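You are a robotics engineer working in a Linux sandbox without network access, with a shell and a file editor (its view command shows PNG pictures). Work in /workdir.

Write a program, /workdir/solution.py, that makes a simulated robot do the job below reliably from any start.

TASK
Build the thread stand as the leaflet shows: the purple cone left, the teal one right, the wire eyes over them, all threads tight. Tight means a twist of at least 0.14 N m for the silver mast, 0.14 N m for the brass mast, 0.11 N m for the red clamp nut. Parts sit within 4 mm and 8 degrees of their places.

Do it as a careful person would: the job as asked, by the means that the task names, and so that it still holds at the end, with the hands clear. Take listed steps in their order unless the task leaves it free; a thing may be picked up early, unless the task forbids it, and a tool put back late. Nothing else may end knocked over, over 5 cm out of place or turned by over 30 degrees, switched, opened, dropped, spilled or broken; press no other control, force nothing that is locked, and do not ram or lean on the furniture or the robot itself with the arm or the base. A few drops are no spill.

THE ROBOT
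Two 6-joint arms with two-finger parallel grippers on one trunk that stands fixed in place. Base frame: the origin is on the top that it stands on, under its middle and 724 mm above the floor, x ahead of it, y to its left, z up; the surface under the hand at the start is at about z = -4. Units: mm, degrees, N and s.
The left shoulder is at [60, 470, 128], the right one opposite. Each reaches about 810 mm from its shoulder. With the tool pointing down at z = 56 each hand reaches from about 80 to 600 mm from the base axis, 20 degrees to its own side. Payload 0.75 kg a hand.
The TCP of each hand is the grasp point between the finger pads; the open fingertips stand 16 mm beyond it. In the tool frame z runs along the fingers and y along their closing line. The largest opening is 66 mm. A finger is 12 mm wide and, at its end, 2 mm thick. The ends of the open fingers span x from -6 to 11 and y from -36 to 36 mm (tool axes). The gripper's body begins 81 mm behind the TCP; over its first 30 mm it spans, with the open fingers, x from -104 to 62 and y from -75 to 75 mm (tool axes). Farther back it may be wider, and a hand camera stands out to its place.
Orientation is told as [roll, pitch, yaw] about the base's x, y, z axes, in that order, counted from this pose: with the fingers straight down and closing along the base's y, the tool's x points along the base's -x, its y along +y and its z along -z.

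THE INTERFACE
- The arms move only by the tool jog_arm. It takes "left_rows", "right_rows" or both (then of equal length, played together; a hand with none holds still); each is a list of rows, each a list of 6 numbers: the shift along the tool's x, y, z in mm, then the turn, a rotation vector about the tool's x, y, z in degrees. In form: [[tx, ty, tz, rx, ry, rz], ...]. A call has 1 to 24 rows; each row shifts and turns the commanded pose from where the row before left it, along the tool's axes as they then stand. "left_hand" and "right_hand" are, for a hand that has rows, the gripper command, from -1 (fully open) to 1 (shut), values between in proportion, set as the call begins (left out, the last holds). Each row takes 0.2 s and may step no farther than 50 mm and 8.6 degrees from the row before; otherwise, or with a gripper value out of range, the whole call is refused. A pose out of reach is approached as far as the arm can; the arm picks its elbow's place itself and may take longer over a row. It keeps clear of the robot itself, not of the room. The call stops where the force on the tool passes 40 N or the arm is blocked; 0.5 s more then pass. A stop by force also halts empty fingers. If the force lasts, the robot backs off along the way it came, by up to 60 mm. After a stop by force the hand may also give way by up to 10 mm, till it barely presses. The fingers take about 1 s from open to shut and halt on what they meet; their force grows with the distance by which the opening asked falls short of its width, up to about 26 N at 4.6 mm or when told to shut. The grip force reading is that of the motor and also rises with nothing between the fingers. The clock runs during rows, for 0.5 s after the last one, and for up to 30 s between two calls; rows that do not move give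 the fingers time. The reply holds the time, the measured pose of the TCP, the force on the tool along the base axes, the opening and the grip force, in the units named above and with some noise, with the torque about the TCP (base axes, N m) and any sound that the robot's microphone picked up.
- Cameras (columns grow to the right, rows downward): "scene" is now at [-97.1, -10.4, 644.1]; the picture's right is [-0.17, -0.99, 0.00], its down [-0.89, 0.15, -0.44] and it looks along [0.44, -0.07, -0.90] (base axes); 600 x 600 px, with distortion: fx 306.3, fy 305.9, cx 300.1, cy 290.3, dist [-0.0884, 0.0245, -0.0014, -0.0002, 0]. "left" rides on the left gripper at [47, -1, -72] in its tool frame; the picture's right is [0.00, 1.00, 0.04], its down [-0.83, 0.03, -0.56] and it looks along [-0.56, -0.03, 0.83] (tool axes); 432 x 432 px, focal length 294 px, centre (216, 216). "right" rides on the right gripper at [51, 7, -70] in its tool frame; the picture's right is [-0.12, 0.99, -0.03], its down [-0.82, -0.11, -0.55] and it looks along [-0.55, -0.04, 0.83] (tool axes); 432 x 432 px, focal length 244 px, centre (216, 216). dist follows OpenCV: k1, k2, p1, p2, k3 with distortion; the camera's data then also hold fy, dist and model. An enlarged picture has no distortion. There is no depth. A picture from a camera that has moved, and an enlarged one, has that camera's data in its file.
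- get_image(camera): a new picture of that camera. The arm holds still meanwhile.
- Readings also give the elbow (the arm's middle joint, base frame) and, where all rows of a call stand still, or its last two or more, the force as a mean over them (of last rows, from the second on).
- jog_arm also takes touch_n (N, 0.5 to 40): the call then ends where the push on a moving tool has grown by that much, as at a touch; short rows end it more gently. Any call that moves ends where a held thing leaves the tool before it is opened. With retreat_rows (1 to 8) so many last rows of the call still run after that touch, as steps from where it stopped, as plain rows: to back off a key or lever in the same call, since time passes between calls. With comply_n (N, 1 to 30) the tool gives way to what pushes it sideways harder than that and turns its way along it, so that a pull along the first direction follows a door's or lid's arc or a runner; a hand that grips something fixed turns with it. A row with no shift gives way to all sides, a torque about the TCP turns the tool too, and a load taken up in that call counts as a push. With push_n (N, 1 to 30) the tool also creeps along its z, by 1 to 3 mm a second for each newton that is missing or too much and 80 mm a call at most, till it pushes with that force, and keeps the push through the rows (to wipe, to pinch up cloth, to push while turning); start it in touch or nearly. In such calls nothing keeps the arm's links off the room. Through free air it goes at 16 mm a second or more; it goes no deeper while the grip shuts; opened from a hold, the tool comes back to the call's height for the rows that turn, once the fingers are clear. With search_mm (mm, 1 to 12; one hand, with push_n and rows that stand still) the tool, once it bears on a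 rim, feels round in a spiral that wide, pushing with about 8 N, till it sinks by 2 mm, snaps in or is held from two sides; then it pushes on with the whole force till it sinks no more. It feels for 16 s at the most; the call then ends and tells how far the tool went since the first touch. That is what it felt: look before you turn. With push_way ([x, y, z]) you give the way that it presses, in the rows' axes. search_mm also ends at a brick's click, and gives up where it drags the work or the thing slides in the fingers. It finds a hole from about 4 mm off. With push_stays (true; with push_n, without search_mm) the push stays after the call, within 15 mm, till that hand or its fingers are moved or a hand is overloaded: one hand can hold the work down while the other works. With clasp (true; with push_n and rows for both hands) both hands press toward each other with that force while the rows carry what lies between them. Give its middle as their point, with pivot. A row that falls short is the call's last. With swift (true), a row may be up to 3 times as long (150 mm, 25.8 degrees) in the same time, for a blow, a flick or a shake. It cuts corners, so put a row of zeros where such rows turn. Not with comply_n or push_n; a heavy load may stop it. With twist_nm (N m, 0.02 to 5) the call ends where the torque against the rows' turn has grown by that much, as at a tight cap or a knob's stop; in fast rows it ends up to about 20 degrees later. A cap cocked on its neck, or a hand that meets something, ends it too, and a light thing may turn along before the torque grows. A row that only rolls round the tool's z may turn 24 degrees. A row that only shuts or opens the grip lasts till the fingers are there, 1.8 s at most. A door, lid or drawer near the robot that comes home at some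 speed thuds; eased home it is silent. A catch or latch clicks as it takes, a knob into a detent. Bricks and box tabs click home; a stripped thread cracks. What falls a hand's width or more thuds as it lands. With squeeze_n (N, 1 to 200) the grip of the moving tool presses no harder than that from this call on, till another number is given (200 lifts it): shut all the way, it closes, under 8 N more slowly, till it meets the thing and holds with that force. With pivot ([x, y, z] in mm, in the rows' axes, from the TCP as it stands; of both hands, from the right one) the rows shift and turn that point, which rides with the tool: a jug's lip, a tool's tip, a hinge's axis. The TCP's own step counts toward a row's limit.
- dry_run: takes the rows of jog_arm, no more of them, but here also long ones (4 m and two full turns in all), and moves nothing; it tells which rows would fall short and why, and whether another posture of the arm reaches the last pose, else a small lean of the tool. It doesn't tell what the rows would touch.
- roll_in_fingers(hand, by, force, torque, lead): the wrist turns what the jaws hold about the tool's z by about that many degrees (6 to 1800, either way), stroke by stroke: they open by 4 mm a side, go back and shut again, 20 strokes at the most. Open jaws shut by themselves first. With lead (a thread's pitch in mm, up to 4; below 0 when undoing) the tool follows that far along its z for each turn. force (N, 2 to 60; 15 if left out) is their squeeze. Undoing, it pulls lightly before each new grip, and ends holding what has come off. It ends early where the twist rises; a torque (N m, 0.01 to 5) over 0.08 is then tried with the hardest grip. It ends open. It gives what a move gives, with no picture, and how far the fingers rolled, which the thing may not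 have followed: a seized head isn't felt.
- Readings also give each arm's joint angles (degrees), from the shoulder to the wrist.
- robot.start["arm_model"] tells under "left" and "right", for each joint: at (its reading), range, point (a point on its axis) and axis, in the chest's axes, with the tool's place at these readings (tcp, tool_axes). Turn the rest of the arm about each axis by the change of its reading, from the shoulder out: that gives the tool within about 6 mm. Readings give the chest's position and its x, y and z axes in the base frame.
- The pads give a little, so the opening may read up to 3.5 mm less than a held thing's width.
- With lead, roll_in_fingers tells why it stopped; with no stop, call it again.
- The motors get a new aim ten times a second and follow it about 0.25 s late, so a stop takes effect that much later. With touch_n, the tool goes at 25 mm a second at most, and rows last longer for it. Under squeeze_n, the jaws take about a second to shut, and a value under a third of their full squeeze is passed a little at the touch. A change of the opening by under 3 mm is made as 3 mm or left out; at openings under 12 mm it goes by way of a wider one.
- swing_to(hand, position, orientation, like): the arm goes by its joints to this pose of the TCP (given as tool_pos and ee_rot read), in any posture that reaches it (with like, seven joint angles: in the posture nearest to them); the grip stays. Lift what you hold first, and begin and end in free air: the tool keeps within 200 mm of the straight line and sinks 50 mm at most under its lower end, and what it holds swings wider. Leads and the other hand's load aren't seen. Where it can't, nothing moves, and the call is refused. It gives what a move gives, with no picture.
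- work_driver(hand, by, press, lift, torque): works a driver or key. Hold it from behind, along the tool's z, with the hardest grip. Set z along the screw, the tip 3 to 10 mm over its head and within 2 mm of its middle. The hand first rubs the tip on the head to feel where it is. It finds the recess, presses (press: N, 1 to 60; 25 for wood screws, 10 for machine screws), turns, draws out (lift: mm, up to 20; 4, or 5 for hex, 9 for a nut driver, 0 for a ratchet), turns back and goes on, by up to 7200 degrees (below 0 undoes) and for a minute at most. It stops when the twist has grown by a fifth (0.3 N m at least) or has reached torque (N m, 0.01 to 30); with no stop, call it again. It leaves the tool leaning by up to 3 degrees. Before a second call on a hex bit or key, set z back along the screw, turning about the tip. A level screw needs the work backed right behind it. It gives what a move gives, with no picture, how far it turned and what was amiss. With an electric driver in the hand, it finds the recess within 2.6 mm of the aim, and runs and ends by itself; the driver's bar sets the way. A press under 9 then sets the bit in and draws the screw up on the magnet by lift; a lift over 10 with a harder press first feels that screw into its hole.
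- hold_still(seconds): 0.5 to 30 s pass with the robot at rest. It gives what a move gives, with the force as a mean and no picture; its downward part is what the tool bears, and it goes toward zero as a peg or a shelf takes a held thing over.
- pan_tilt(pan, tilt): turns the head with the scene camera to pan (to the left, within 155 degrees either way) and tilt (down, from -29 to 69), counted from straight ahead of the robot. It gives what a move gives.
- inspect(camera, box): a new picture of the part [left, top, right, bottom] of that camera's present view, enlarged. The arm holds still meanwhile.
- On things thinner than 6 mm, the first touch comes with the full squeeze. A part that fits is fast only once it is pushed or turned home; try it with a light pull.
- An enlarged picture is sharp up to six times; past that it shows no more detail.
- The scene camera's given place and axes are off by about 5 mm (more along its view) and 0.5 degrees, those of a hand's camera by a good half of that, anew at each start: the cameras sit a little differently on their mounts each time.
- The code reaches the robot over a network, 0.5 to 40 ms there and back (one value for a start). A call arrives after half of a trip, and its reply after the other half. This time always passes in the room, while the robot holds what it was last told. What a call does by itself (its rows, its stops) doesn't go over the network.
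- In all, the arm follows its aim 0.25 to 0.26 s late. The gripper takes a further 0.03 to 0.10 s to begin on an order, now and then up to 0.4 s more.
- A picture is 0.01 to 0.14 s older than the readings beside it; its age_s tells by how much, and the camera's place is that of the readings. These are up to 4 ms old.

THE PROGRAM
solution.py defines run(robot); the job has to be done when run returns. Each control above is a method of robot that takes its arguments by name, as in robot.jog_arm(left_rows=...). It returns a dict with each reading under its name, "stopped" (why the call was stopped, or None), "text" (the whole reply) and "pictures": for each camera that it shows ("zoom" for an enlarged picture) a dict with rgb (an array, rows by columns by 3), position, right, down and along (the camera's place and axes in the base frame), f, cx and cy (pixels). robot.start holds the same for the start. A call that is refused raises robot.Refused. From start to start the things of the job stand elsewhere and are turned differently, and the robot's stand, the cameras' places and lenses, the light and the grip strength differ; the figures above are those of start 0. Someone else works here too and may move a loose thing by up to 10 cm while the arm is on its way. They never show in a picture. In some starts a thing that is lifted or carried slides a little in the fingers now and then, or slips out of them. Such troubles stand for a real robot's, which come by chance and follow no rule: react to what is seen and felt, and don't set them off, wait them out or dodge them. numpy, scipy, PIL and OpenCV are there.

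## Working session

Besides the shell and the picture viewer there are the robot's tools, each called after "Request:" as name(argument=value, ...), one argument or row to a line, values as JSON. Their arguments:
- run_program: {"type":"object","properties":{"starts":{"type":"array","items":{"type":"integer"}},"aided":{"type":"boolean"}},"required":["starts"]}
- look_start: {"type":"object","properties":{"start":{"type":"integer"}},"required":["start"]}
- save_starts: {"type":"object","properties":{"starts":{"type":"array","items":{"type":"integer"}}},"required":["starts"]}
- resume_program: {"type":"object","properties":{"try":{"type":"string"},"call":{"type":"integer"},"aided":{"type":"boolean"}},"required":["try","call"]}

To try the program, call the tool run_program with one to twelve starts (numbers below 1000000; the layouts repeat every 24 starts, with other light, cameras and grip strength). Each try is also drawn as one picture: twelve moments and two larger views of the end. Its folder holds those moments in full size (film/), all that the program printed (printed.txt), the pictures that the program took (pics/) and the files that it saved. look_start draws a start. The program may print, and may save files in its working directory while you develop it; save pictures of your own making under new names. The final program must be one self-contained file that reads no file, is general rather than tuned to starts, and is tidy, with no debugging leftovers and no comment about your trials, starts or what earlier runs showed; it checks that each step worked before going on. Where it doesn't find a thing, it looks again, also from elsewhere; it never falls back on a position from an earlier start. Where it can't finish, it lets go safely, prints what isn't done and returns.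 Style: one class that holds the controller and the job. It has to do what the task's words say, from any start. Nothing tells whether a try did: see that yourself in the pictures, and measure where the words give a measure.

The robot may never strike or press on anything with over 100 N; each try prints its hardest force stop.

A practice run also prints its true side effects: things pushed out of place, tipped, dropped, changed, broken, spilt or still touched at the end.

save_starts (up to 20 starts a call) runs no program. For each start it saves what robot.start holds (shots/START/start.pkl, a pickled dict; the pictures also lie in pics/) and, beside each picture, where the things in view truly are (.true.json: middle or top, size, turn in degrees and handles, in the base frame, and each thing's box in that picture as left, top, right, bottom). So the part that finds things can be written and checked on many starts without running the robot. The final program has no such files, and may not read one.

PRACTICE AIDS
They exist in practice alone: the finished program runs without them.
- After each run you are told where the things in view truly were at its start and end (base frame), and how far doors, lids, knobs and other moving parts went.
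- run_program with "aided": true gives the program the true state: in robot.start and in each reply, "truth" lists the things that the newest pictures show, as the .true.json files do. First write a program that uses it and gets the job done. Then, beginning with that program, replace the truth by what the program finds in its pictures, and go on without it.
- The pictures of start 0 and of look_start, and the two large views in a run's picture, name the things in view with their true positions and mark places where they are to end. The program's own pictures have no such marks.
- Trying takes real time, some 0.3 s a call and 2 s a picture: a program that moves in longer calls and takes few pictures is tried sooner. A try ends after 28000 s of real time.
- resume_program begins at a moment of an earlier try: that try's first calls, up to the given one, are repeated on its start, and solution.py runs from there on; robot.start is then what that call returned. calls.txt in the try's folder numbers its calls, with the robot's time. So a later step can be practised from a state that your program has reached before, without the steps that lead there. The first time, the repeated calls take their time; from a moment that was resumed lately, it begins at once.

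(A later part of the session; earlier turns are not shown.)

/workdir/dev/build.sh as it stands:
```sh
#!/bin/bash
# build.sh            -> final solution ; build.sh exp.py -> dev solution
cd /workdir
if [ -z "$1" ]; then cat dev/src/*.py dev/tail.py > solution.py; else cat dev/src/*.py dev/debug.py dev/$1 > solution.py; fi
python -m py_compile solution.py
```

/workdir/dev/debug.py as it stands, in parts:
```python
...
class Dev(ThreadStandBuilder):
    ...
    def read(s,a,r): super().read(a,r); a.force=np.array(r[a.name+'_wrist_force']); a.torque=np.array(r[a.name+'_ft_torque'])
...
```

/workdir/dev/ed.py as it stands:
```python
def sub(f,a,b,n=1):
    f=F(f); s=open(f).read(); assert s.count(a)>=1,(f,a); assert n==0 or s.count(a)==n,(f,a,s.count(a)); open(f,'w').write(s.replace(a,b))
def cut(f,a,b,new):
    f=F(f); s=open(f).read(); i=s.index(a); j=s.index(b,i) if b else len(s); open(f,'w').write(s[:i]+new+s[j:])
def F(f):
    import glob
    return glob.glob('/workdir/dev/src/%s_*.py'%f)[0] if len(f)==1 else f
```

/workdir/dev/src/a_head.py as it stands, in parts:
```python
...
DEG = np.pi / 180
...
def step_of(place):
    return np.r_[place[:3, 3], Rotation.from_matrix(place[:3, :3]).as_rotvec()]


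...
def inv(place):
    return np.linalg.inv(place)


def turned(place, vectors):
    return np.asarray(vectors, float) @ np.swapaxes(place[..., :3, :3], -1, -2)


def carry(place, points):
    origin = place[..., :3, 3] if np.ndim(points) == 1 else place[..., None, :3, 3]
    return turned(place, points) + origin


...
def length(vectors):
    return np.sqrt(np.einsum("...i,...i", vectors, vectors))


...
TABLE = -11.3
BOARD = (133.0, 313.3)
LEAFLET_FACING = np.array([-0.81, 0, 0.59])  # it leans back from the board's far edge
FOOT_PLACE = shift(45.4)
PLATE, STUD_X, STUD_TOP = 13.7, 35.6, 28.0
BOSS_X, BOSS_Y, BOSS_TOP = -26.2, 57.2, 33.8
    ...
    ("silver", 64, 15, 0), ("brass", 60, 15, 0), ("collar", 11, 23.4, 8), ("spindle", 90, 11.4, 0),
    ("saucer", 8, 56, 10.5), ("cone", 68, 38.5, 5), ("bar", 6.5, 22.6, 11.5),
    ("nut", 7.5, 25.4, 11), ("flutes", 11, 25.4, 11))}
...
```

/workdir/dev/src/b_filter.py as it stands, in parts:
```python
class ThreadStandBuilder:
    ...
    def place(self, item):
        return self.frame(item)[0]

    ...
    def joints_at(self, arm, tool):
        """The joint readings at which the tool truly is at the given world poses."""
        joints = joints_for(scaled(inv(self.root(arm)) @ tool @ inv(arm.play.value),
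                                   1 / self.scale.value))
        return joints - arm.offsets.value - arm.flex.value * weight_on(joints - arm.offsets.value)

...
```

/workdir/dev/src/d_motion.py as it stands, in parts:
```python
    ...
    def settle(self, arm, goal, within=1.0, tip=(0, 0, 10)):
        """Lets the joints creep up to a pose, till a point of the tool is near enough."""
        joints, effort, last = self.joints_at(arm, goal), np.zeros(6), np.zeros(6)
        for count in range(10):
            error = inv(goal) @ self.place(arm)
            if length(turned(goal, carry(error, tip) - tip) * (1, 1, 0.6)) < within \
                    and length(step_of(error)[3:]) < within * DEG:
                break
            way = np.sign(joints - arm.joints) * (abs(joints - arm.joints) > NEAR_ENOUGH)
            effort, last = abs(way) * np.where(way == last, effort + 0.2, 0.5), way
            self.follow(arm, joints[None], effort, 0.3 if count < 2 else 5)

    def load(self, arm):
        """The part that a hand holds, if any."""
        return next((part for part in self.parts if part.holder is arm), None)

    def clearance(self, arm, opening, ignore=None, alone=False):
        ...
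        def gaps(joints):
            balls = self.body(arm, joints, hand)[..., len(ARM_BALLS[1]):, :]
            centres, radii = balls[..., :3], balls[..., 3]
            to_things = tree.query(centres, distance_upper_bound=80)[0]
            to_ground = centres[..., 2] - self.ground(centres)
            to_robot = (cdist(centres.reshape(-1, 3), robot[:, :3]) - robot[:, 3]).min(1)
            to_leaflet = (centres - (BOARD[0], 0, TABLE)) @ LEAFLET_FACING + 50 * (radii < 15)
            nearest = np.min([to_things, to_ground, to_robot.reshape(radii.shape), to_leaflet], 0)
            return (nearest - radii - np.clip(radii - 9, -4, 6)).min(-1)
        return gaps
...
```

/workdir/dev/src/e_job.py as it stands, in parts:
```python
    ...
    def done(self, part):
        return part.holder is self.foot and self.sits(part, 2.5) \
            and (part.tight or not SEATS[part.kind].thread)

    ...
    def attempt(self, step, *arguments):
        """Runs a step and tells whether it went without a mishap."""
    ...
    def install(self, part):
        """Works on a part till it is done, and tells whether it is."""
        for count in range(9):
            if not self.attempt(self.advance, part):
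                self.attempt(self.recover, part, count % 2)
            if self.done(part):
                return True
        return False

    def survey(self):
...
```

```bash
cd /workdir && cat dev/tail.py; cat dev/debug.py; cat dev/full.py; cat dev/drop.py; cat dev/lg.sh; ls runs | tail -20
```

```text
def run(robot):
    ThreadStandBuilder(robot).build()

# ---- dev layer
import os,traceback
exec(open('/workdir/dev/tools.py').read())
LOG=open('log.txt','w')
def log(*a): print(*a,file=LOG,flush=True)
class Spy:
    def __init__(s,r,n=0): s.r=r; s.n=n; s.start=r.start; s.Refused=r.Refused; s.truth=r.start.get('truth'); s.last=r.start
    def __getattr__(s,name):
        def f(**k):
            o=getattr(s.r,name)(**k); s.n+=1
            if o.get('truth'): s.truth=o['truth']
            if 'left_tool_pos' in o:
                s.last=o
                ex=[l for l in o['text'].split('\n') if not l.startswith(('time','left_','right_','chest','head','stops so far','left joints','right joints','truth'))]
                if ex or o['stopped']: ex=[x.replace('out of reach, approached as far as the arm can','') for x in ex]; log('!  #%d %s: %s'%(s.n,name,' / '.join(ex)[:200] or o['stopped']))
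            return o
        return f
def sp(T): return step_of(T)/spread(1,1)
class Dev(ThreadStandBuilder):
    pics=True
    def ck(s,name):
        pickle.dump({k:v for k,v in s.__dict__.items() if k!='robot'},open('ck_%d.pkl'%(s.robot.n),'wb')); log('==',name,'#%d'%s.robot.n,'t=%.0f cpu=%.0f'%(s.robot.last['time'],time.process_time()))
    def read(s,a,r): super().read(a,r); a.force=np.array(r[a.name+'_wrist_force']); a.torque=np.array(r[a.name+'_ft_torque'])
    def permitted(s,*a): r=super().permitted(*a); r or log('+ refused'); return r
    def run_down(s,p,t): log('+ run_down %.2f'%t); super().run_down(p,t)
    def skew(s): r=super().skew(); log('+' if abs(r)<2 else '! ','#%d skew %.1f %d%%'%(s.robot.n,r,100*s.bar.match)); return r
    def reconsider(s,vs,t,p):
        m=t.match; super().reconsider(vs,t,p)
        if t.match!=m: log('!  #%d reconsider'%s.robot.n,t.name,'%d->%d%%'%(100*m,100*t.match),'lean %.0f'%lean(s.place(t))); s.draw(vs,'recon')
    def advance(s,p): s.ck(p.name); super().advance(p)
    def screw(s,p): s.ck('screw'); super().screw(p)
    def attempt(s,step,*a):
        def f(*a):
            try: step(*a)
            except Exception as e: log('!! #%d'%s.robot.n,e,[x.name for x in traceback.extract_tb(e.__traceback__) if x.lineno<LINES][1:]); raise
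        return super().attempt(f,*a)
    def draw(s,vs,name='look'):
        if s.pics: Image.fromarray(np.hstack([overlay(s,v,500,'%d %s'%(s.robot.n,v.camera.name)) for v in vs])).save('%s_%04d.jpg'%(name,s.robot.n),quality=88)
    def look(s,things,*a,**k):
        before=[s.place(t) for t in things]; arms=[s.place(x) for x in s.arms]
        vs=super().look(things,*a,**k)
        log('  #%d look'%s.robot.n,' '.join('%s %d%%/%d%s'%(t.kind[:3],100*t.match,t.shown,'' if (d:=length(carry(s.place(t),t.middle)-carry(b,t.middle)))<1 else ' d%.0f'%d) for t,b in zip(things,before) if t.shown>60),'| arms',*['%.1f'%length(s.place(x)[:3,3]-b[:3,3]) for x,b in zip(s.arms,arms)])
        s.draw(vs); return vs
    def track(s,vs,t,*a):
        m,b=t.match,s.place(t); super().track(vs,t,*a)
        if t.match!=m: log('!  #%d track'%s.robot.n,t.name,'%d->%d%%'%(100*m,100*t.match),sp(inv(b)@s.place(t))); s.draw(vs)
        elif m<SURE: log('!  #%d weak'%s.robot.n,t.name,'%d%%'%(100*m))
    def settle(s,arm,goal,within=1.0,tip=(0,0,10)):
        s._e=[length(carry(s.place(arm),tip)-carry(goal,tip))]; s._g=(goal,tip); super().settle(arm,goal,within,tip); s._e[-1]>1.6*within and log('  settle',np.array(s._e)); s._g=None
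    def follow(s,arm,*a,**k):
        r=super().follow(arm,*a,**k)
        if getattr(s,'_g',None): s._e.append(length(carry(s.place(arm),s._g[1])-carry(*s._g)))
        return r
    def rel(s,p,label=''): T=s.misfit(p); log(label,p.name,'at',T[:3,3],'tilt',T[:2,2]/DEG,*(['yaw %.1f'%(heading(T)/DEG)] if p.kind=='bar' else []),*(['in hand',p.own.value[:3,3],p.own.value[:2,2]/DEG,'F',p.holder.force] if s.held(p) else ['foot',sp(s.place(s.foot))[[0,1,5]],'%d%%'%(100*p.match)]))
    def watch(s,p,*a,**k): super().watch(p,*a,**k); s.rel(p,'   ')
    def plan(s,p,*a,**k):
        P=super().plan(p,*a,**k)
        if P: log('+ plan',p.name,P.arm.name,'tilt %.0f'%(180-lean(P.grip)),'cost %.1f'%-P.score)
        return P
    def arc(s,p,*a,**k): P=super().arc(p,*a,**k); log('+ arc',p.name,P.arm.name,'tilt %.0f'%(180-lean(P.grips[0])),'deg',7.5*(len(P.grips)-1)); return P
    def swing(s,arc,*a,**k):
        r=super().swing(arc,*a,**k)
        if arc.arm.opening<29:
            T=arc.arm.twist; s._w=getattr(s,'_w',[])+[(arc.arm.opening,100*T,length(arc.arm.force))]; print(' w%.1f T%d F%.0f'%s._w[-1],end=',',file=LOG)
        return r
    def tighten(s,p):
        s.ck('tighten'); s._w=[]; super().tighten(p); w=np.array(s._w); log('+ tighten',p.name,p.tight,'n',len(w),'w',w[-5:,0],'T',w[-5:,1].round().astype(int),'median %d'%np.median(w[:,1]))
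    def let_go(s,*a): log(); super().let_go(*a)
    def check_stand(s,p):
        super().check_stand(p)
        if p is not s.foot: s.rel(p,'+ #%d STAND'%s.robot.n)
        else: log('+ #%d FOOT'%s.robot.n,sp(s.place(s.foot))[[0,1,5]])
    def examine(s,v,t,g): super().examine(v,t,g); s._x=max(getattr(s,'_x',(0,)),(t.match*(t.shown>30)*all(v is not u for u in s._v),id(v),v),key=lambda e:e[0])
    def find(s,t,views,*a):
        was=s.middle(t) if t.known else None; s._x=(0,0,None); s._v=views
        ok=super().find(t,views,*a); new=was is None or not ok or length(s.middle(t)-was)>3
        log('!' if s.robot.n>60 and new or not ok or s._x[0]<SURE else ' ',' #%d find'%s.robot.n,t.name,views[0].camera.name,ok,'%d%%'%(100*s._x[0]),s.middle(t).round(),'lean %.0f'%lean(s.place(t)),'' if was is None else 'was %s'%was.round())
        if ok and new: s.draw([s._x[2]],'find')
        s._x=s._v=None; return ok
    def state(s,a,label=''): log('  #%d'%s.robot.n,label,s.place(a)[:3,3],'F',a.force,'T',np.round(a.torque*100).astype(int),'w %.1f'%a.opening,'q6 %.0f'%(a.joints[5]/DEG))
    def snap(s,c,r,name):
        Image.fromarray(np.hstack([cv2.resize(s.view(x,c,r).rgb,(432,432),interpolation=cv2.INTER_AREA) for x in (s.head,s.arms[0].camera,s.arms[1].camera)])).save(name+'.png')
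    def build(s):
        super().build(); log('== END',[p.name for p in s.parts if not s.done(p)],'t=%.0f'%s.robot.last['time'])
LINES=log.__code__.co_firstlineno
def resume(robot,path):
    path=glob.glob('/workdir/runs/'+path+'*.pkl')[0]
    B=Dev.__new__(Dev); B.__dict__=pickle.load(open(path,'rb')); B.robot=Spy(robot,int(path[:-4].split('_')[-1]))
    B.bar=B.parts[-2]
    for t in B.things:
        t.solids=SHAPES[t.kind]
        if not hasattr(t,'side'): t.side=int(np.sign(t.own.value[1,3])) if t.kind in('spindle','saucer','cone') and t.holder else {'purple cone':1,'teal cone':-1}.get(t.name,0); t.tight=t.kind!='nut' and bool(t.holder)
    return B
def go_on(B):
    B.survey=lambda:None; inst=B.install; B.install=lambda p: B.done(p) or inst(p); ck=B.ck
    def ck2(n):
        d={k:B.__dict__.pop(k) for k in ('survey','install','ck')}; ck(n); B.__dict__.update(d)
    B.ck=ck2; B.build()
def tr(B,*keys):
    B.robot.get_image(camera='scene'); log('   TRUE',[(t['name'][:9],t['centre'],t['yaw'],t['tilt']) for t in B.robot.truth or [] if any(key in t['name'] for key in keys)])
def Y(B,l):
    B.robot.get_image(camera='scene'); T={k:t for k in ('guide','red clamp','foot','brass') for t in B.robot.truth or [] if k in t['name']}
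    log(l,'bar',T['guide']['yaw'],'nut',T.get('red clamp',{}).get('yaw'),T.get('red clamp',{}).get('centre'),'brass',T.get('brass',{}).get('yaw'),'foot',T['foot']['yaw'],T['foot']['tilt'])
def run(robot): Dev(Spy(robot)).build()
class Drop(Dev):
    def bring(s,part,goal,rise=0):
        i=[k for k,p in enumerate(s.parts) if p is part][0]
        if i in s.todrop and rise and (way:=s.delivery(part,goal,rise)):
            s.todrop.remove(i); arm=way.arm; j=arm.joints; path=[]
            for q in s.route(arm,shift(z=rise+15)@way.tool): path+=list(s.sweep(j,q)); j=q
            s.follow(arm,np.array(path[:min(s.rng.integers(2,9),len(path)-2)]))
            log('!  DROP',part.name,s.middle(part).round()); s.fingers(arm,min(arm.opening+7,66)); s.jog(arm,np.zeros((3,6))); s.fingers(arm,0)
        super().bring(part,goal,rise)
    def install(s,p): return p.kind!='nut' and super().install(p) or p.kind=='nut' and s.nut_only(p)
    def screw(s,p):
        if p.kind=='nut': raise SystemExit
        super().screw(p)
    def nut_only(s,p):
        try: return Dev.install(s,p)
        except SystemExit: log('!  NUT ON'); return True
def run(robot):
    B=Drop(Spy(robot)); B.rng=np.random.default_rng(int(abs(sum(robot.start['left_tool_pos'])*10)))
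    B.todrop=[int(B.rng.integers(0,2)),int(B.rng.integers(2,4)),int(B.rng.integers(4,6)),int(B.rng.integers(6,8)),8,9]; B.build()
#!/bin/bash
# lg.sh RUN : anomalies and tightening of each start
for d in /workdir/runs/$1*; do echo "### $(basename $d)"; grep -E "^!|\+ tighten|END" $d/log.txt | sed 's/^.*+ tighten/+ tighten/' | sed "s/: row.*meet the robot.*/ BODY/" | awk '{k=$0; gsub(/#[0-9]+/,"",k); if (c[k]++<2) print}' | cut -c1-${2:-170} | head -${3:-22}; done
023_start27
024_start27
024_start28
024_start30
024_start39
025_start27
026_start27
027_start27
028_start48
028_start50
028_start56
028_start57
028_start58
028_start67
029_start11
029_start12
029_start5
029_start7
030_start11
030_start58
```

View /workdir/start0/pics/000_scene.png

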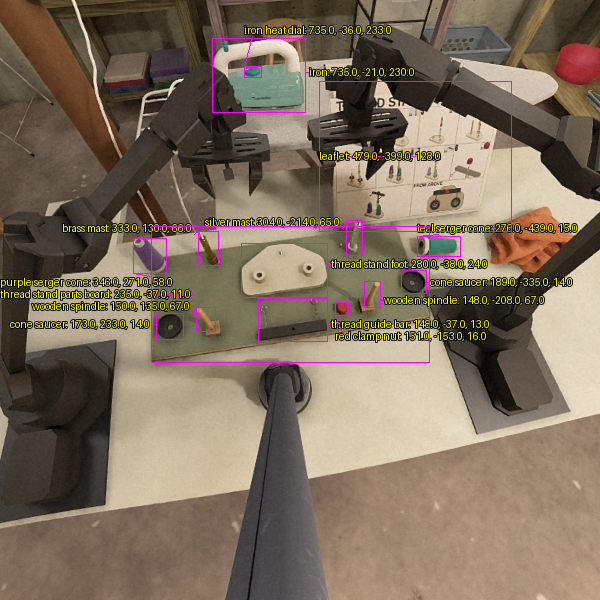

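```bash
cd /workdir && ls shots | head -30; ls shots/0 shots/0/pics; python - <<'E'
import json,glob
for s in (0,1):
    f=glob.glob('shots/%d/**/*scene*.true.json'%s,recursive=True)[0]
    d=json.load(open(f))
    for t in (d if isinstance(d,list) else d.get('things',d)): print({k:v for k,v in t.items() if k in('name','centre','size','yaw','top')})
    print()
E
```

```text
0
1
10
11
12
13
14
15
16
17
18
19
2
20
21
22
23
3
4
5
6
7
8
9
shots/0:
pics
start.pkl

shots/0/pics:
000_left.json
000_left.png
000_left.true.json
000_right.json
000_right.png
000_right.true.json
000_scene.json
000_scene.png
000_scene.true.json
{'name': 'thread guide bar', 'centre': [148.0, -37.0, 13.0], 'size': [149.0, 78.0, 11.0], 'yaw': 90.0}
{'name': 'wooden spindle', 'centre': [150.0, 135.0, 67.0], 'size': [11.0, 11.0, 119.0], 'yaw': 101.0}
{'name': 'cone saucer', 'centre': [173.0, 233.0, 14.0], 'size': [57.0, 55.0, 13.0], 'yaw': 70.0}
{'name': 'purple serger cone', 'centre': [346.0, 271.0, 58.0], 'size': [49.0, 46.0, 101.0], 'yaw': -178.0}
{'name': 'wooden spindle', 'centre': [148.0, -208.0, 67.0], 'size': [11.0, 11.0, 119.0], 'yaw': -121.0}
{'name': 'cone saucer', 'centre': [189.0, -335.0, 14.0], 'size': [57.0, 55.0, 13.0], 'yaw': 56.0}
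{'name': 'teal serger cone', 'centre': [276.0, -439.0, 15.0], 'size': [49.0, 46.0, 101.0], 'yaw': 159.0}
{'name': 'silver mast', 'centre': [304.0, -214.0, 65.0], 'size': [24.0, 24.0, 116.0], 'yaw': 180.0}
{'name': 'brass mast', 'centre': [333.0, 130.0, 66.0], 'size': [24.0, 24.0, 118.0], 'yaw': -40.0}
{'name': 'red clamp nut', 'centre': [151.0, -153.0, 16.0], 'size': [26.0, 26.0, 18.0], 'yaw': 109.0}
{'name': 'thread stand foot', 'centre': [280.0, -38.0, 24.0], 'size': [200.0, 129.0, 34.0], 'yaw': -90.0}
{'name': 'thread stand parts board', 'centre': [235.0, -37.0, 11.0], 'size': [629.0, 267.0, 30.0], 'yaw': -90.0}
{'name': 'leaflet', 'centre': [479.0, -399.0, 128.0], 'size': [420.0, 193.0, 265.0], 'yaw': -90.0}
{'name': 'iron heat dial', 'centre': [735.0, -36.0, 233.0]}
{'name': 'iron', 'centre': [735.0, -21.0, 230.0], 'size': [277.0, 113.0, 149.0], 'yaw': -90.0}

{'name': 'thread guide bar', 'centre': [150.0, -27.0, 16.0], 'size': [155.0, 81.0, 12.0], 'yaw': 94.0}
{'name': 'wooden spindle', 'centre': [116.0, 149.0, 72.0], 'size': [12.0, 12.0, 124.0], 'yaw': 78.0}
{'name': 'cone saucer', 'centre': [195.0, 138.0, 17.0], 'size': [59.0, 57.0, 14.0], 'yaw': 172.0}
{'name': 'purple serger cone', 'centre': [308.0, 254.0, 62.0], 'size': [51.0, 48.0, 105.0], 'yaw': -91.0}
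{'name': 'wooden spindle', 'centre': [160.0, -205.0, 72.0], 'size': [12.0, 12.0, 124.0], 'yaw': -82.0}
{'name': 'cone saucer', 'centre': [236.0, -297.0, 17.0], 'size': [59.0, 57.0, 14.0], 'yaw': -116.0}
{'name': 'teal serger cone', 'centre': [360.0, -322.0, 62.0], 'size': [51.0, 48.0, 105.0], 'yaw': 160.0}
{'name': 'silver mast', 'centre': [295.0, 151.0, 70.0], 'size': [25.0, 25.0, 121.0], 'yaw': -99.0}
{'name': 'brass mast', 'centre': [320.0, -173.0, 71.0], 'size': [25.0, 25.0, 123.0], 'yaw': -113.0}
{'name': 'red clamp nut', 'centre': [131.0, -181.0, 19.0], 'size': [27.0, 27.0, 19.0], 'yaw': 93.0}
{'name': 'leaflet', 'centre': [519.0, -332.0, 131.0], 'size': [420.0, 193.0, 265.0], 'yaw': -84.0}
{'name': 'thread stand foot', 'centre': [273.0, -11.0, 28.0], 'size': [208.0, 134.0, 36.0], 'yaw': -83.0}
{'name': 'thread stand parts board', 'centre': [226.0, -17.0, 14.0], 'size': [654.0, 277.0, 32.0], 'yaw': -83.0}
```

```bash
cd /workdir && python - <<'E'
import json,glob,numpy as np
for s in range(24):
    f=glob.glob('shots/%d/**/*scene*.true.json'%s,recursive=True)[0]
    d=json.load(open(f)); d=d if isinstance(d,list) else d.get('things',d)
    T={t['name']:t for t in d}
    b=T['thread stand parts board']; a=np.radians(b['yaw']+90); R=np.array([[np.cos(a),np.sin(a)],[-np.sin(a),np.cos(a)]]); k=626.6/b['size'][0]
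    out=[]
    for n,t in T.items():
        if not any(w in n for w in ('thread','spindle','cone','mast','nut','dial')):
            p=R@(np.array(t['centre'][:2])-b['centre'][:2])*k
            out.append('%s %s yaw %.0f sz %s'%(n,p.round(),t.get('yaw',0)-b['yaw'],np.round(np.array(t.get('size',[0]))*k)))
    print(s,'%.0f'%np.degrees(a),' | '.join(out))
E
```

```text
0 0 leaflet [ 243. -361.] yaw 0 sz [418. 192. 264.] | iron [498.  16.] yaw 0 sz [276. 113. 148.]
1 7 leaflet [ 242. -334.] yaw -1 sz [402. 185. 254.]
2 14 leaflet [ 240. -330.] yaw 1 sz [402. 185. 254.] | iron [479.  19.] yaw 0 sz [254. 103. 137.]
3 4 leaflet [ 251. -350.] yaw 2 sz [414. 190. 261.] | iron [493.  21.] yaw 0 sz [268. 110. 145.]
4 5 leaflet [ 240. -350.] yaw 0 sz [409. 188. 258.] | iron [486.  20.] yaw 0 sz [295. 121. 159.]
5 5 leaflet [ 251. -382.] yaw 0 sz [427. 196. 269.] | iron [507.  20.] yaw 0 sz [271. 111. 146.]
6 11 leaflet [ 250. -348.] yaw -2 sz [413. 190. 261.] | iron [491.  17.] yaw 0 sz [291. 119. 157.]Traceback (most recent call last):
  File "<stdin>", line 6, in <module>
KeyError: 'thread stand parts board'
```

```bash
cd /workdir && python - <<'E'
import json,glob,numpy as np
for s in range(7,24):
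    f=glob.glob('shots/%d/**/*scene*.true.json'%s,recursive=True)[0]
    d=json.load(open(f)); d=d if isinstance(d,list) else d.get('things',d)
    T={t['name']:t for t in d}
    if 'thread stand parts board' not in T: continue
    b=T['thread stand parts board']; a=np.radians(b['yaw']+90); R=np.array([[np.cos(a),np.sin(a)],[-np.sin(a),np.cos(a)]]); k=626.6/b['size'][0]
    out=[]
    for n,t in T.items():
        if not any(w in n for w in ('thread','spindle','cone','mast','nut','dial')):
            p=R@(np.array(t['centre'][:2])-b['centre'][:2])*k
            out.append('%s %s %s'%(n,p.round(), 'edge y %.0f x %.0f'%(p[1]+t['size'][0]*k/2,p[0]-t['size'][1]*k/2) if n=='leaflet' else ''))
    print(s,'%.0f'%np.degrees(a),' | '.join(out))
E
grep -n "no hand\|DROP\|stop" runs/029_start*/log.txt | cut -c1-200 | awk '{k=$0; gsub(/[#:][0-9]+/,"",k); if (c[k]++<1) print}' | head -40
```

```text
8 12 leaflet [ 256. -360.] edge y -152 x 161 | iron [495.  22.]  | cream pillowcase [ 493. -378.]  | ironing board [ 496. -284.] 
9 5 leaflet [ 245. -373.] edge y -169 x 152 | iron [486.  19.] 
10 6 leaflet [ 254. -418.] edge y -203 x 155 | cream pillowcase [ 505. -395.]  | orange t-shirt [  21. -679.]  | ironing board [ 510. -297.] 
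12 10 leaflet [ 252. -359.] edge y -156 x 159 | iron [484.  22.]  | orange t-shirt [  25. -644.] 
13 7 leaflet [ 244. -348.] edge y -147 x 152 | iron [479.  18.] 
14 13 iron [489.  16.]  | leaflet [ 238. -352.] edge y -148 x 144
15 4 leaflet [ 254. -323.] edge y -115 x 158
16 10 leaflet [ 254. -367.] edge y -152 x 156
17 14 leaflet [ 238. -365.] edge y -163 x 145 | iron [482.  16.] 
18 8 leaflet [ 259. -406.] edge y -191 x 160 | iron [513.  24.] 
19 3 leaflet [ 243. -357.] edge y -149 x 148 | iron [496.  19.]  | cream pillowcase [ 491. -383.] 
20 6 leaflet [ 254. -382.] edge y -177 x 159 | iron [489.  20.] 
21 -1 leaflet [ 245. -362.] edge y -151 x 148 | iron [501.  17.] 
22 8 leaflet [ 244. -334.] edge y -132 x 151
23 2 leaflet [ 250. -389.] edge y -186 x 156 | iron [484.  21.] 
runs/029_start11/log.txt:62:!  DROP brass mast [ 65. -30. 193.]
runs/029_start11/log.txt:119:!  DROP spindle [-12.  84. 109.]
runs/029_start11/log.txt:135:!  #573 jog_arm: stopped in row 2 (left hand): the held thing left the tool; the commanded pose is now the measured one
runs/029_start11/log.txt:150:!  #654 jog_arm: stopped in row 2 (right hand): the force on the tool passed its limit at 42 N (the readings are from after the stop); the commanded pose is now the measur
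runs/029_start11/log.txt:190:!  DROP saucer [  23. -281.  120.]
runs/029_start11/log.txt:229:!  DROP purple cone [ 52. 117. 232.]
runs/029_start11/log.txt:235:!! #993 no hand can take the purple cone to its seat ['mount']
runs/029_start12/log.txt:28:!  DROP silver mast [ 93.  37. 105.]
runs/029_start12/log.txt:104:!  DROP spindle [-12. -87. 114.]
runs/029_start12/log.txt:105:!  #504 jog_arm: stopped in row 3 (right hand): the held thing left the tool; the commanded pose is now the measured one
runs/029_start12/log.txt:152:!  DROP saucer [-23. 200. 121.]
runs/029_start12/log.txt:196:!  DROP purple cone [112. 250. 116.]
runs/029_start5/log.txt:29:!  DROP silver mast [ 89.  38. 102.]
runs/029_start5/log.txt:116:!  DROP spindle [-20. -88. 114.]
runs/029_start5/log.txt:185:!  DROP saucer [ -27. -227.   78.]
runs/029_start5/log.txt:209:!  DROP purple cone [ 62. -96. 197.]
runs/029_start5/log.txt:260:!  DROP guide bar [-89.  -6.  79.]
runs/029_start5/log.txt:288:!  DROP clamp nut [-44. -71. 234.]
runs/029_start7/log.txt:63:!  DROP brass mast [ 87. -96. 184.]
runs/029_start7/log.txt:70:!! #318 no hand can take the brass mast to its seat ['mount']
```

```bash
cd /workdir && grep -h "settle" runs/02[489]_start*/log.txt | sed 's/^.*settle/settle/' | head -30; sed -n 136,156p runs/029_start11/log.txt | cut -c1-210
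```

```text
settle [12.8  5.8  2.   1.9  1.5  1.8  2.3  1.4  1.6  2.   2.1]
settle [2.1 1.3 2.2 1.6 1.1 1.3 4.5 1.3 2.5 2.5 2.8]
settle [1.9 3.3 3.3 3.3 2.6 2.  1.  2.  1.4 2.2 1.1]
settle [7.6 3.2 3.5 3.1 2.7 2.8 2.9 1.9 1.  2.5 1.3]
settle [10.8  2.8  2.5  1.5  0.9  0.9  3.3  2.9  2.9  2.3  2.8]
settle [2.8 3.4 3.2 2.8 1.6 2.1 1.3 1.  1.3 1.2 0.9]
settle [3.7 3.5 3.5 2.6 2.5 2.  1.6 5.1 4.  4.  2.6]
settle [44.1 43.9 43.9 43.7 43.1 41.7 40.6 39.5 38.6 36.6 36. ]
settle [11.2  6.3  3.   1.6  1.5  1.2  1.3  1.7  1.8  2.5  1.2]
settle [13.3  2.   1.7  0.9  0.7  0.7  0.7  1.6  2.5  2.6  1.5]
settle [5.5 4.9 3.  2.3 2.3 1.5 1.7 2.4 1.1 1.7 1.8]
settle [11.3  4.8  4.6  5.   2.7  1.4  1.9  1.4  1.6  1.4  1.4]
settle [1.4 1.3 1.9 1.6 2.2 2.2 2.2 1.3 2.1 2.  1.7]
settle [3.8 2.1 2.6 2.5 1.7 1.8 1.3 1.9 1.5 1.4 1.9]
settle [15.5  4.1  4.3  4.4  2.9  2.7  1.6  2.6  2.6  2.3  3.8]
settle [4.3 2.6 2.5 2.6 2.5 2.4 2.4 2.5 2.4 2.5 2.3]
settle [12.   5.4  4.   3.3  3.4  3.1  1.6  1.5  1.5  1.4  1.4]
settle [1.3 2.  2.2 1.9 2.1 2.1 1.8 0.6 0.8 1.4 1.4]
settle [1.5 1.1 2.  1.3 1.3 1.2 0.9 0.9 1.6 0.8 1.6]
settle [15.   5.9  3.3  2.8  1.1  1.9  0.8  1.3  1.5  1.3  1. ]
settle [16.7  1.4  0.9  3.5  1.9  1.8  1.6  2.   0.8  2.5  2.2]
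settle [0.9 0.8 0.9 1.  1.  1.1 0.9 0.9 4.  2.3 1. ]
settle [5.3 6.5 5.2 3.1 4.8 1.8 1.7 3.1 5.7 2.5 4.3]
settle [15.4  7.9  5.2  4.4  3.7  2.6  2.4  1.6  1.9  1.7  1.4]
settle [12.2  4.7  3.2  2.2  2.4  2.6  3.5  2.3  1.8  2.7  2.1]
settle [3.  5.5 5.5 5.5 5.  4.1 2.6 1.5 1.6 1.4 3.1]
settle [2.9 2.1 2.2 1.7 1.6 2.7 1.5 1.5 1.4 1.  1.6]
settle [1.6 1.1 1.1 1.1 1.9 2.2 1.3 1.7 1.7 1.9 2.1]
settle [4.4 3.4 1.6]
settle [14.   4.6  2.6  2.6  2.5  2.4  2.   2.4  2.3  2.3  1.9]
!! #573 the spindle has left the fingers ['mount', 'insert', 'align', 'settle', 'follow']
  #578 look spi 3%/352 | arms 0.2 0.4
== spindle #578 t=599 cpu=77
!  #596 find spindle scene True 90% [-35.  18.   7.] lean 93 
+ plan spindle left tilt 96 cost 38.9
+ plan spindle left tilt 60 cost 25.1
  #604 look boa 80%/294 foo 66%/544 sil 68%/70 spi 90%/284 d1 bar 86%/633 | arms 0.4 0.0
  settle [9.3 9.3 9.2 9.1 9.1 9.1 9.1 9.1 9.  9.1 9. ]
!! #619 the fingers have missed the spindle ['mount', 'grasp']
== spindle #621 t=665 cpu=106
   #636 find guide bar scene True 94% [-77.   0.   6.] lean 0 was [-77.  -1.   6.]
   #643 find spindle scene True 91% [-37.  18.   6.] lean 89 was [-35.  18.   5.]
+ plan spindle right tilt 60 cost 50.6
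  #650 look boa 81%/315 foo 68%/670 sil 75%/132 spi 89%/105 spi 93%/373 sau 81%/226 bar 88%/696 | arms 0.0 0.6
!  #654 jog_arm: stopped in row 2 (right hand): the force on the tool passed its limit at 42 N (the readings are from after the stop); the commanded pose is now the measured one
  settle [7.3 6.8 6.3 6.4 7.3 7.3 7.5 7.3 7.3 7.3 7.3]
  #666 look spi 90%/291 boa 83%/331 foo 79%/733 sil 74%/138 spi 77%/98 sau 68%/81 con 82%/86 bar 80%/601 | arms 0.9 0.5
    spindle at [-46.8  22.6  36.1] tilt [ -7.  -56.9] in hand [-74.8   0.1  62.5] [49.2  0. ] F [ 0.1 -0.7 -3.5]
  #672 look spi 87%/237 boa 81%/338 foo 71%/389 sil 78%/166 bra 88%/303 sau 72%/119 sau 52%/129 con 89%/107 con 79%/73 bar 78%/87 | arms 0.4 0.4
    spindle at [ 3.4  1.9 42.1] tilt [-0.5 -0.8] in hand [-74.5  -0.1  62.3] [49.1  0.2] F [-0.4  1.   1. ]
  settle [21.5  9.7  7.1  4.6  3.4  2.5  2.6  3.2  3.2  3.   2.3]
```

```bash
cd /workdir && python - <<'E'
exec(open('dev/ed.py').read())
sub('a','''LEAFLET_FACING = np.array([-0.81, 0, 0.59])  # it leans back from the board's far edge
''','''LEAFLET_FACING = np.array([-0.81, 0, 0.59])  # it leans back from the board's far edge
LEAFLET_LEFT, TABLE_END = -100, 300
''')
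sub('a','("cone", 68, 38.5, 5)','("cone", 54, 40.9, 5)')
sub('d','''            to_leaflet = (centres - (BOARD[0], 0, TABLE)) @ LEAFLET_FACING + 50 * (radii < 15)
            nearest = np.min([to_things, to_ground, to_robot.reshape(radii.shape), to_leaflet], 0)
''','''            to_back = np.maximum(
                (centres - (BOARD[0], 0, TABLE)) @ LEAFLET_FACING + 50 * (radii < 15),
                np.minimum(centres[..., 1] - LEAFLET_LEFT, TABLE_END - centres[..., 0]))
            nearest = np.min([to_things, to_ground, to_robot.reshape(radii.shape), to_back], 0)
''')
sub('d','''        """Lets the joints creep up to a pose, till a point of the tool is near enough."""
        joints, effort, last = self.joints_at(arm, goal), np.zeros(6), np.zeros(6)
        for count in range(10):
            error = inv(goal) @ self.place(arm)
            if length(turned(goal, carry(error, tip) - tip) * (1, 1, 0.6)) < within \\
                    and length(step_of(error)[3:]) < within * DEG:
                break
''','''        """Creeps up to a pose, till a point of the tool is near enough or proves blocked."""
        joints, effort, last = self.joints_at(arm, goal), np.zeros(6), np.zeros(6)
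        for count in range(10):
            error = inv(goal) @ self.place(arm)
            miss = turned(goal, carry(error, tip) - tip)
            near = max(length(miss * (1, 1, 0.6)), length(step_of(error)[3:]) / DEG) < within
            if near or count > 2 and length(miss) > 6:
                break
''')
sub('e','''        for count in range(9):
            if not self.attempt(self.advance, part):
                self.attempt(self.recover, part, count % 2)
            if self.done(part):
                return True
        return False
''','''        lost = 0
        for count in range(9):
            if not self.attempt(self.advance, part):
                self.attempt(self.recover, part, count % 2)
            lost = 0 if part.known else lost + 1
            if self.done(part) or lost > 2:
                break
        return self.done(part)
''')
E
dev/build.sh full.py
```

```text
(no output)
```

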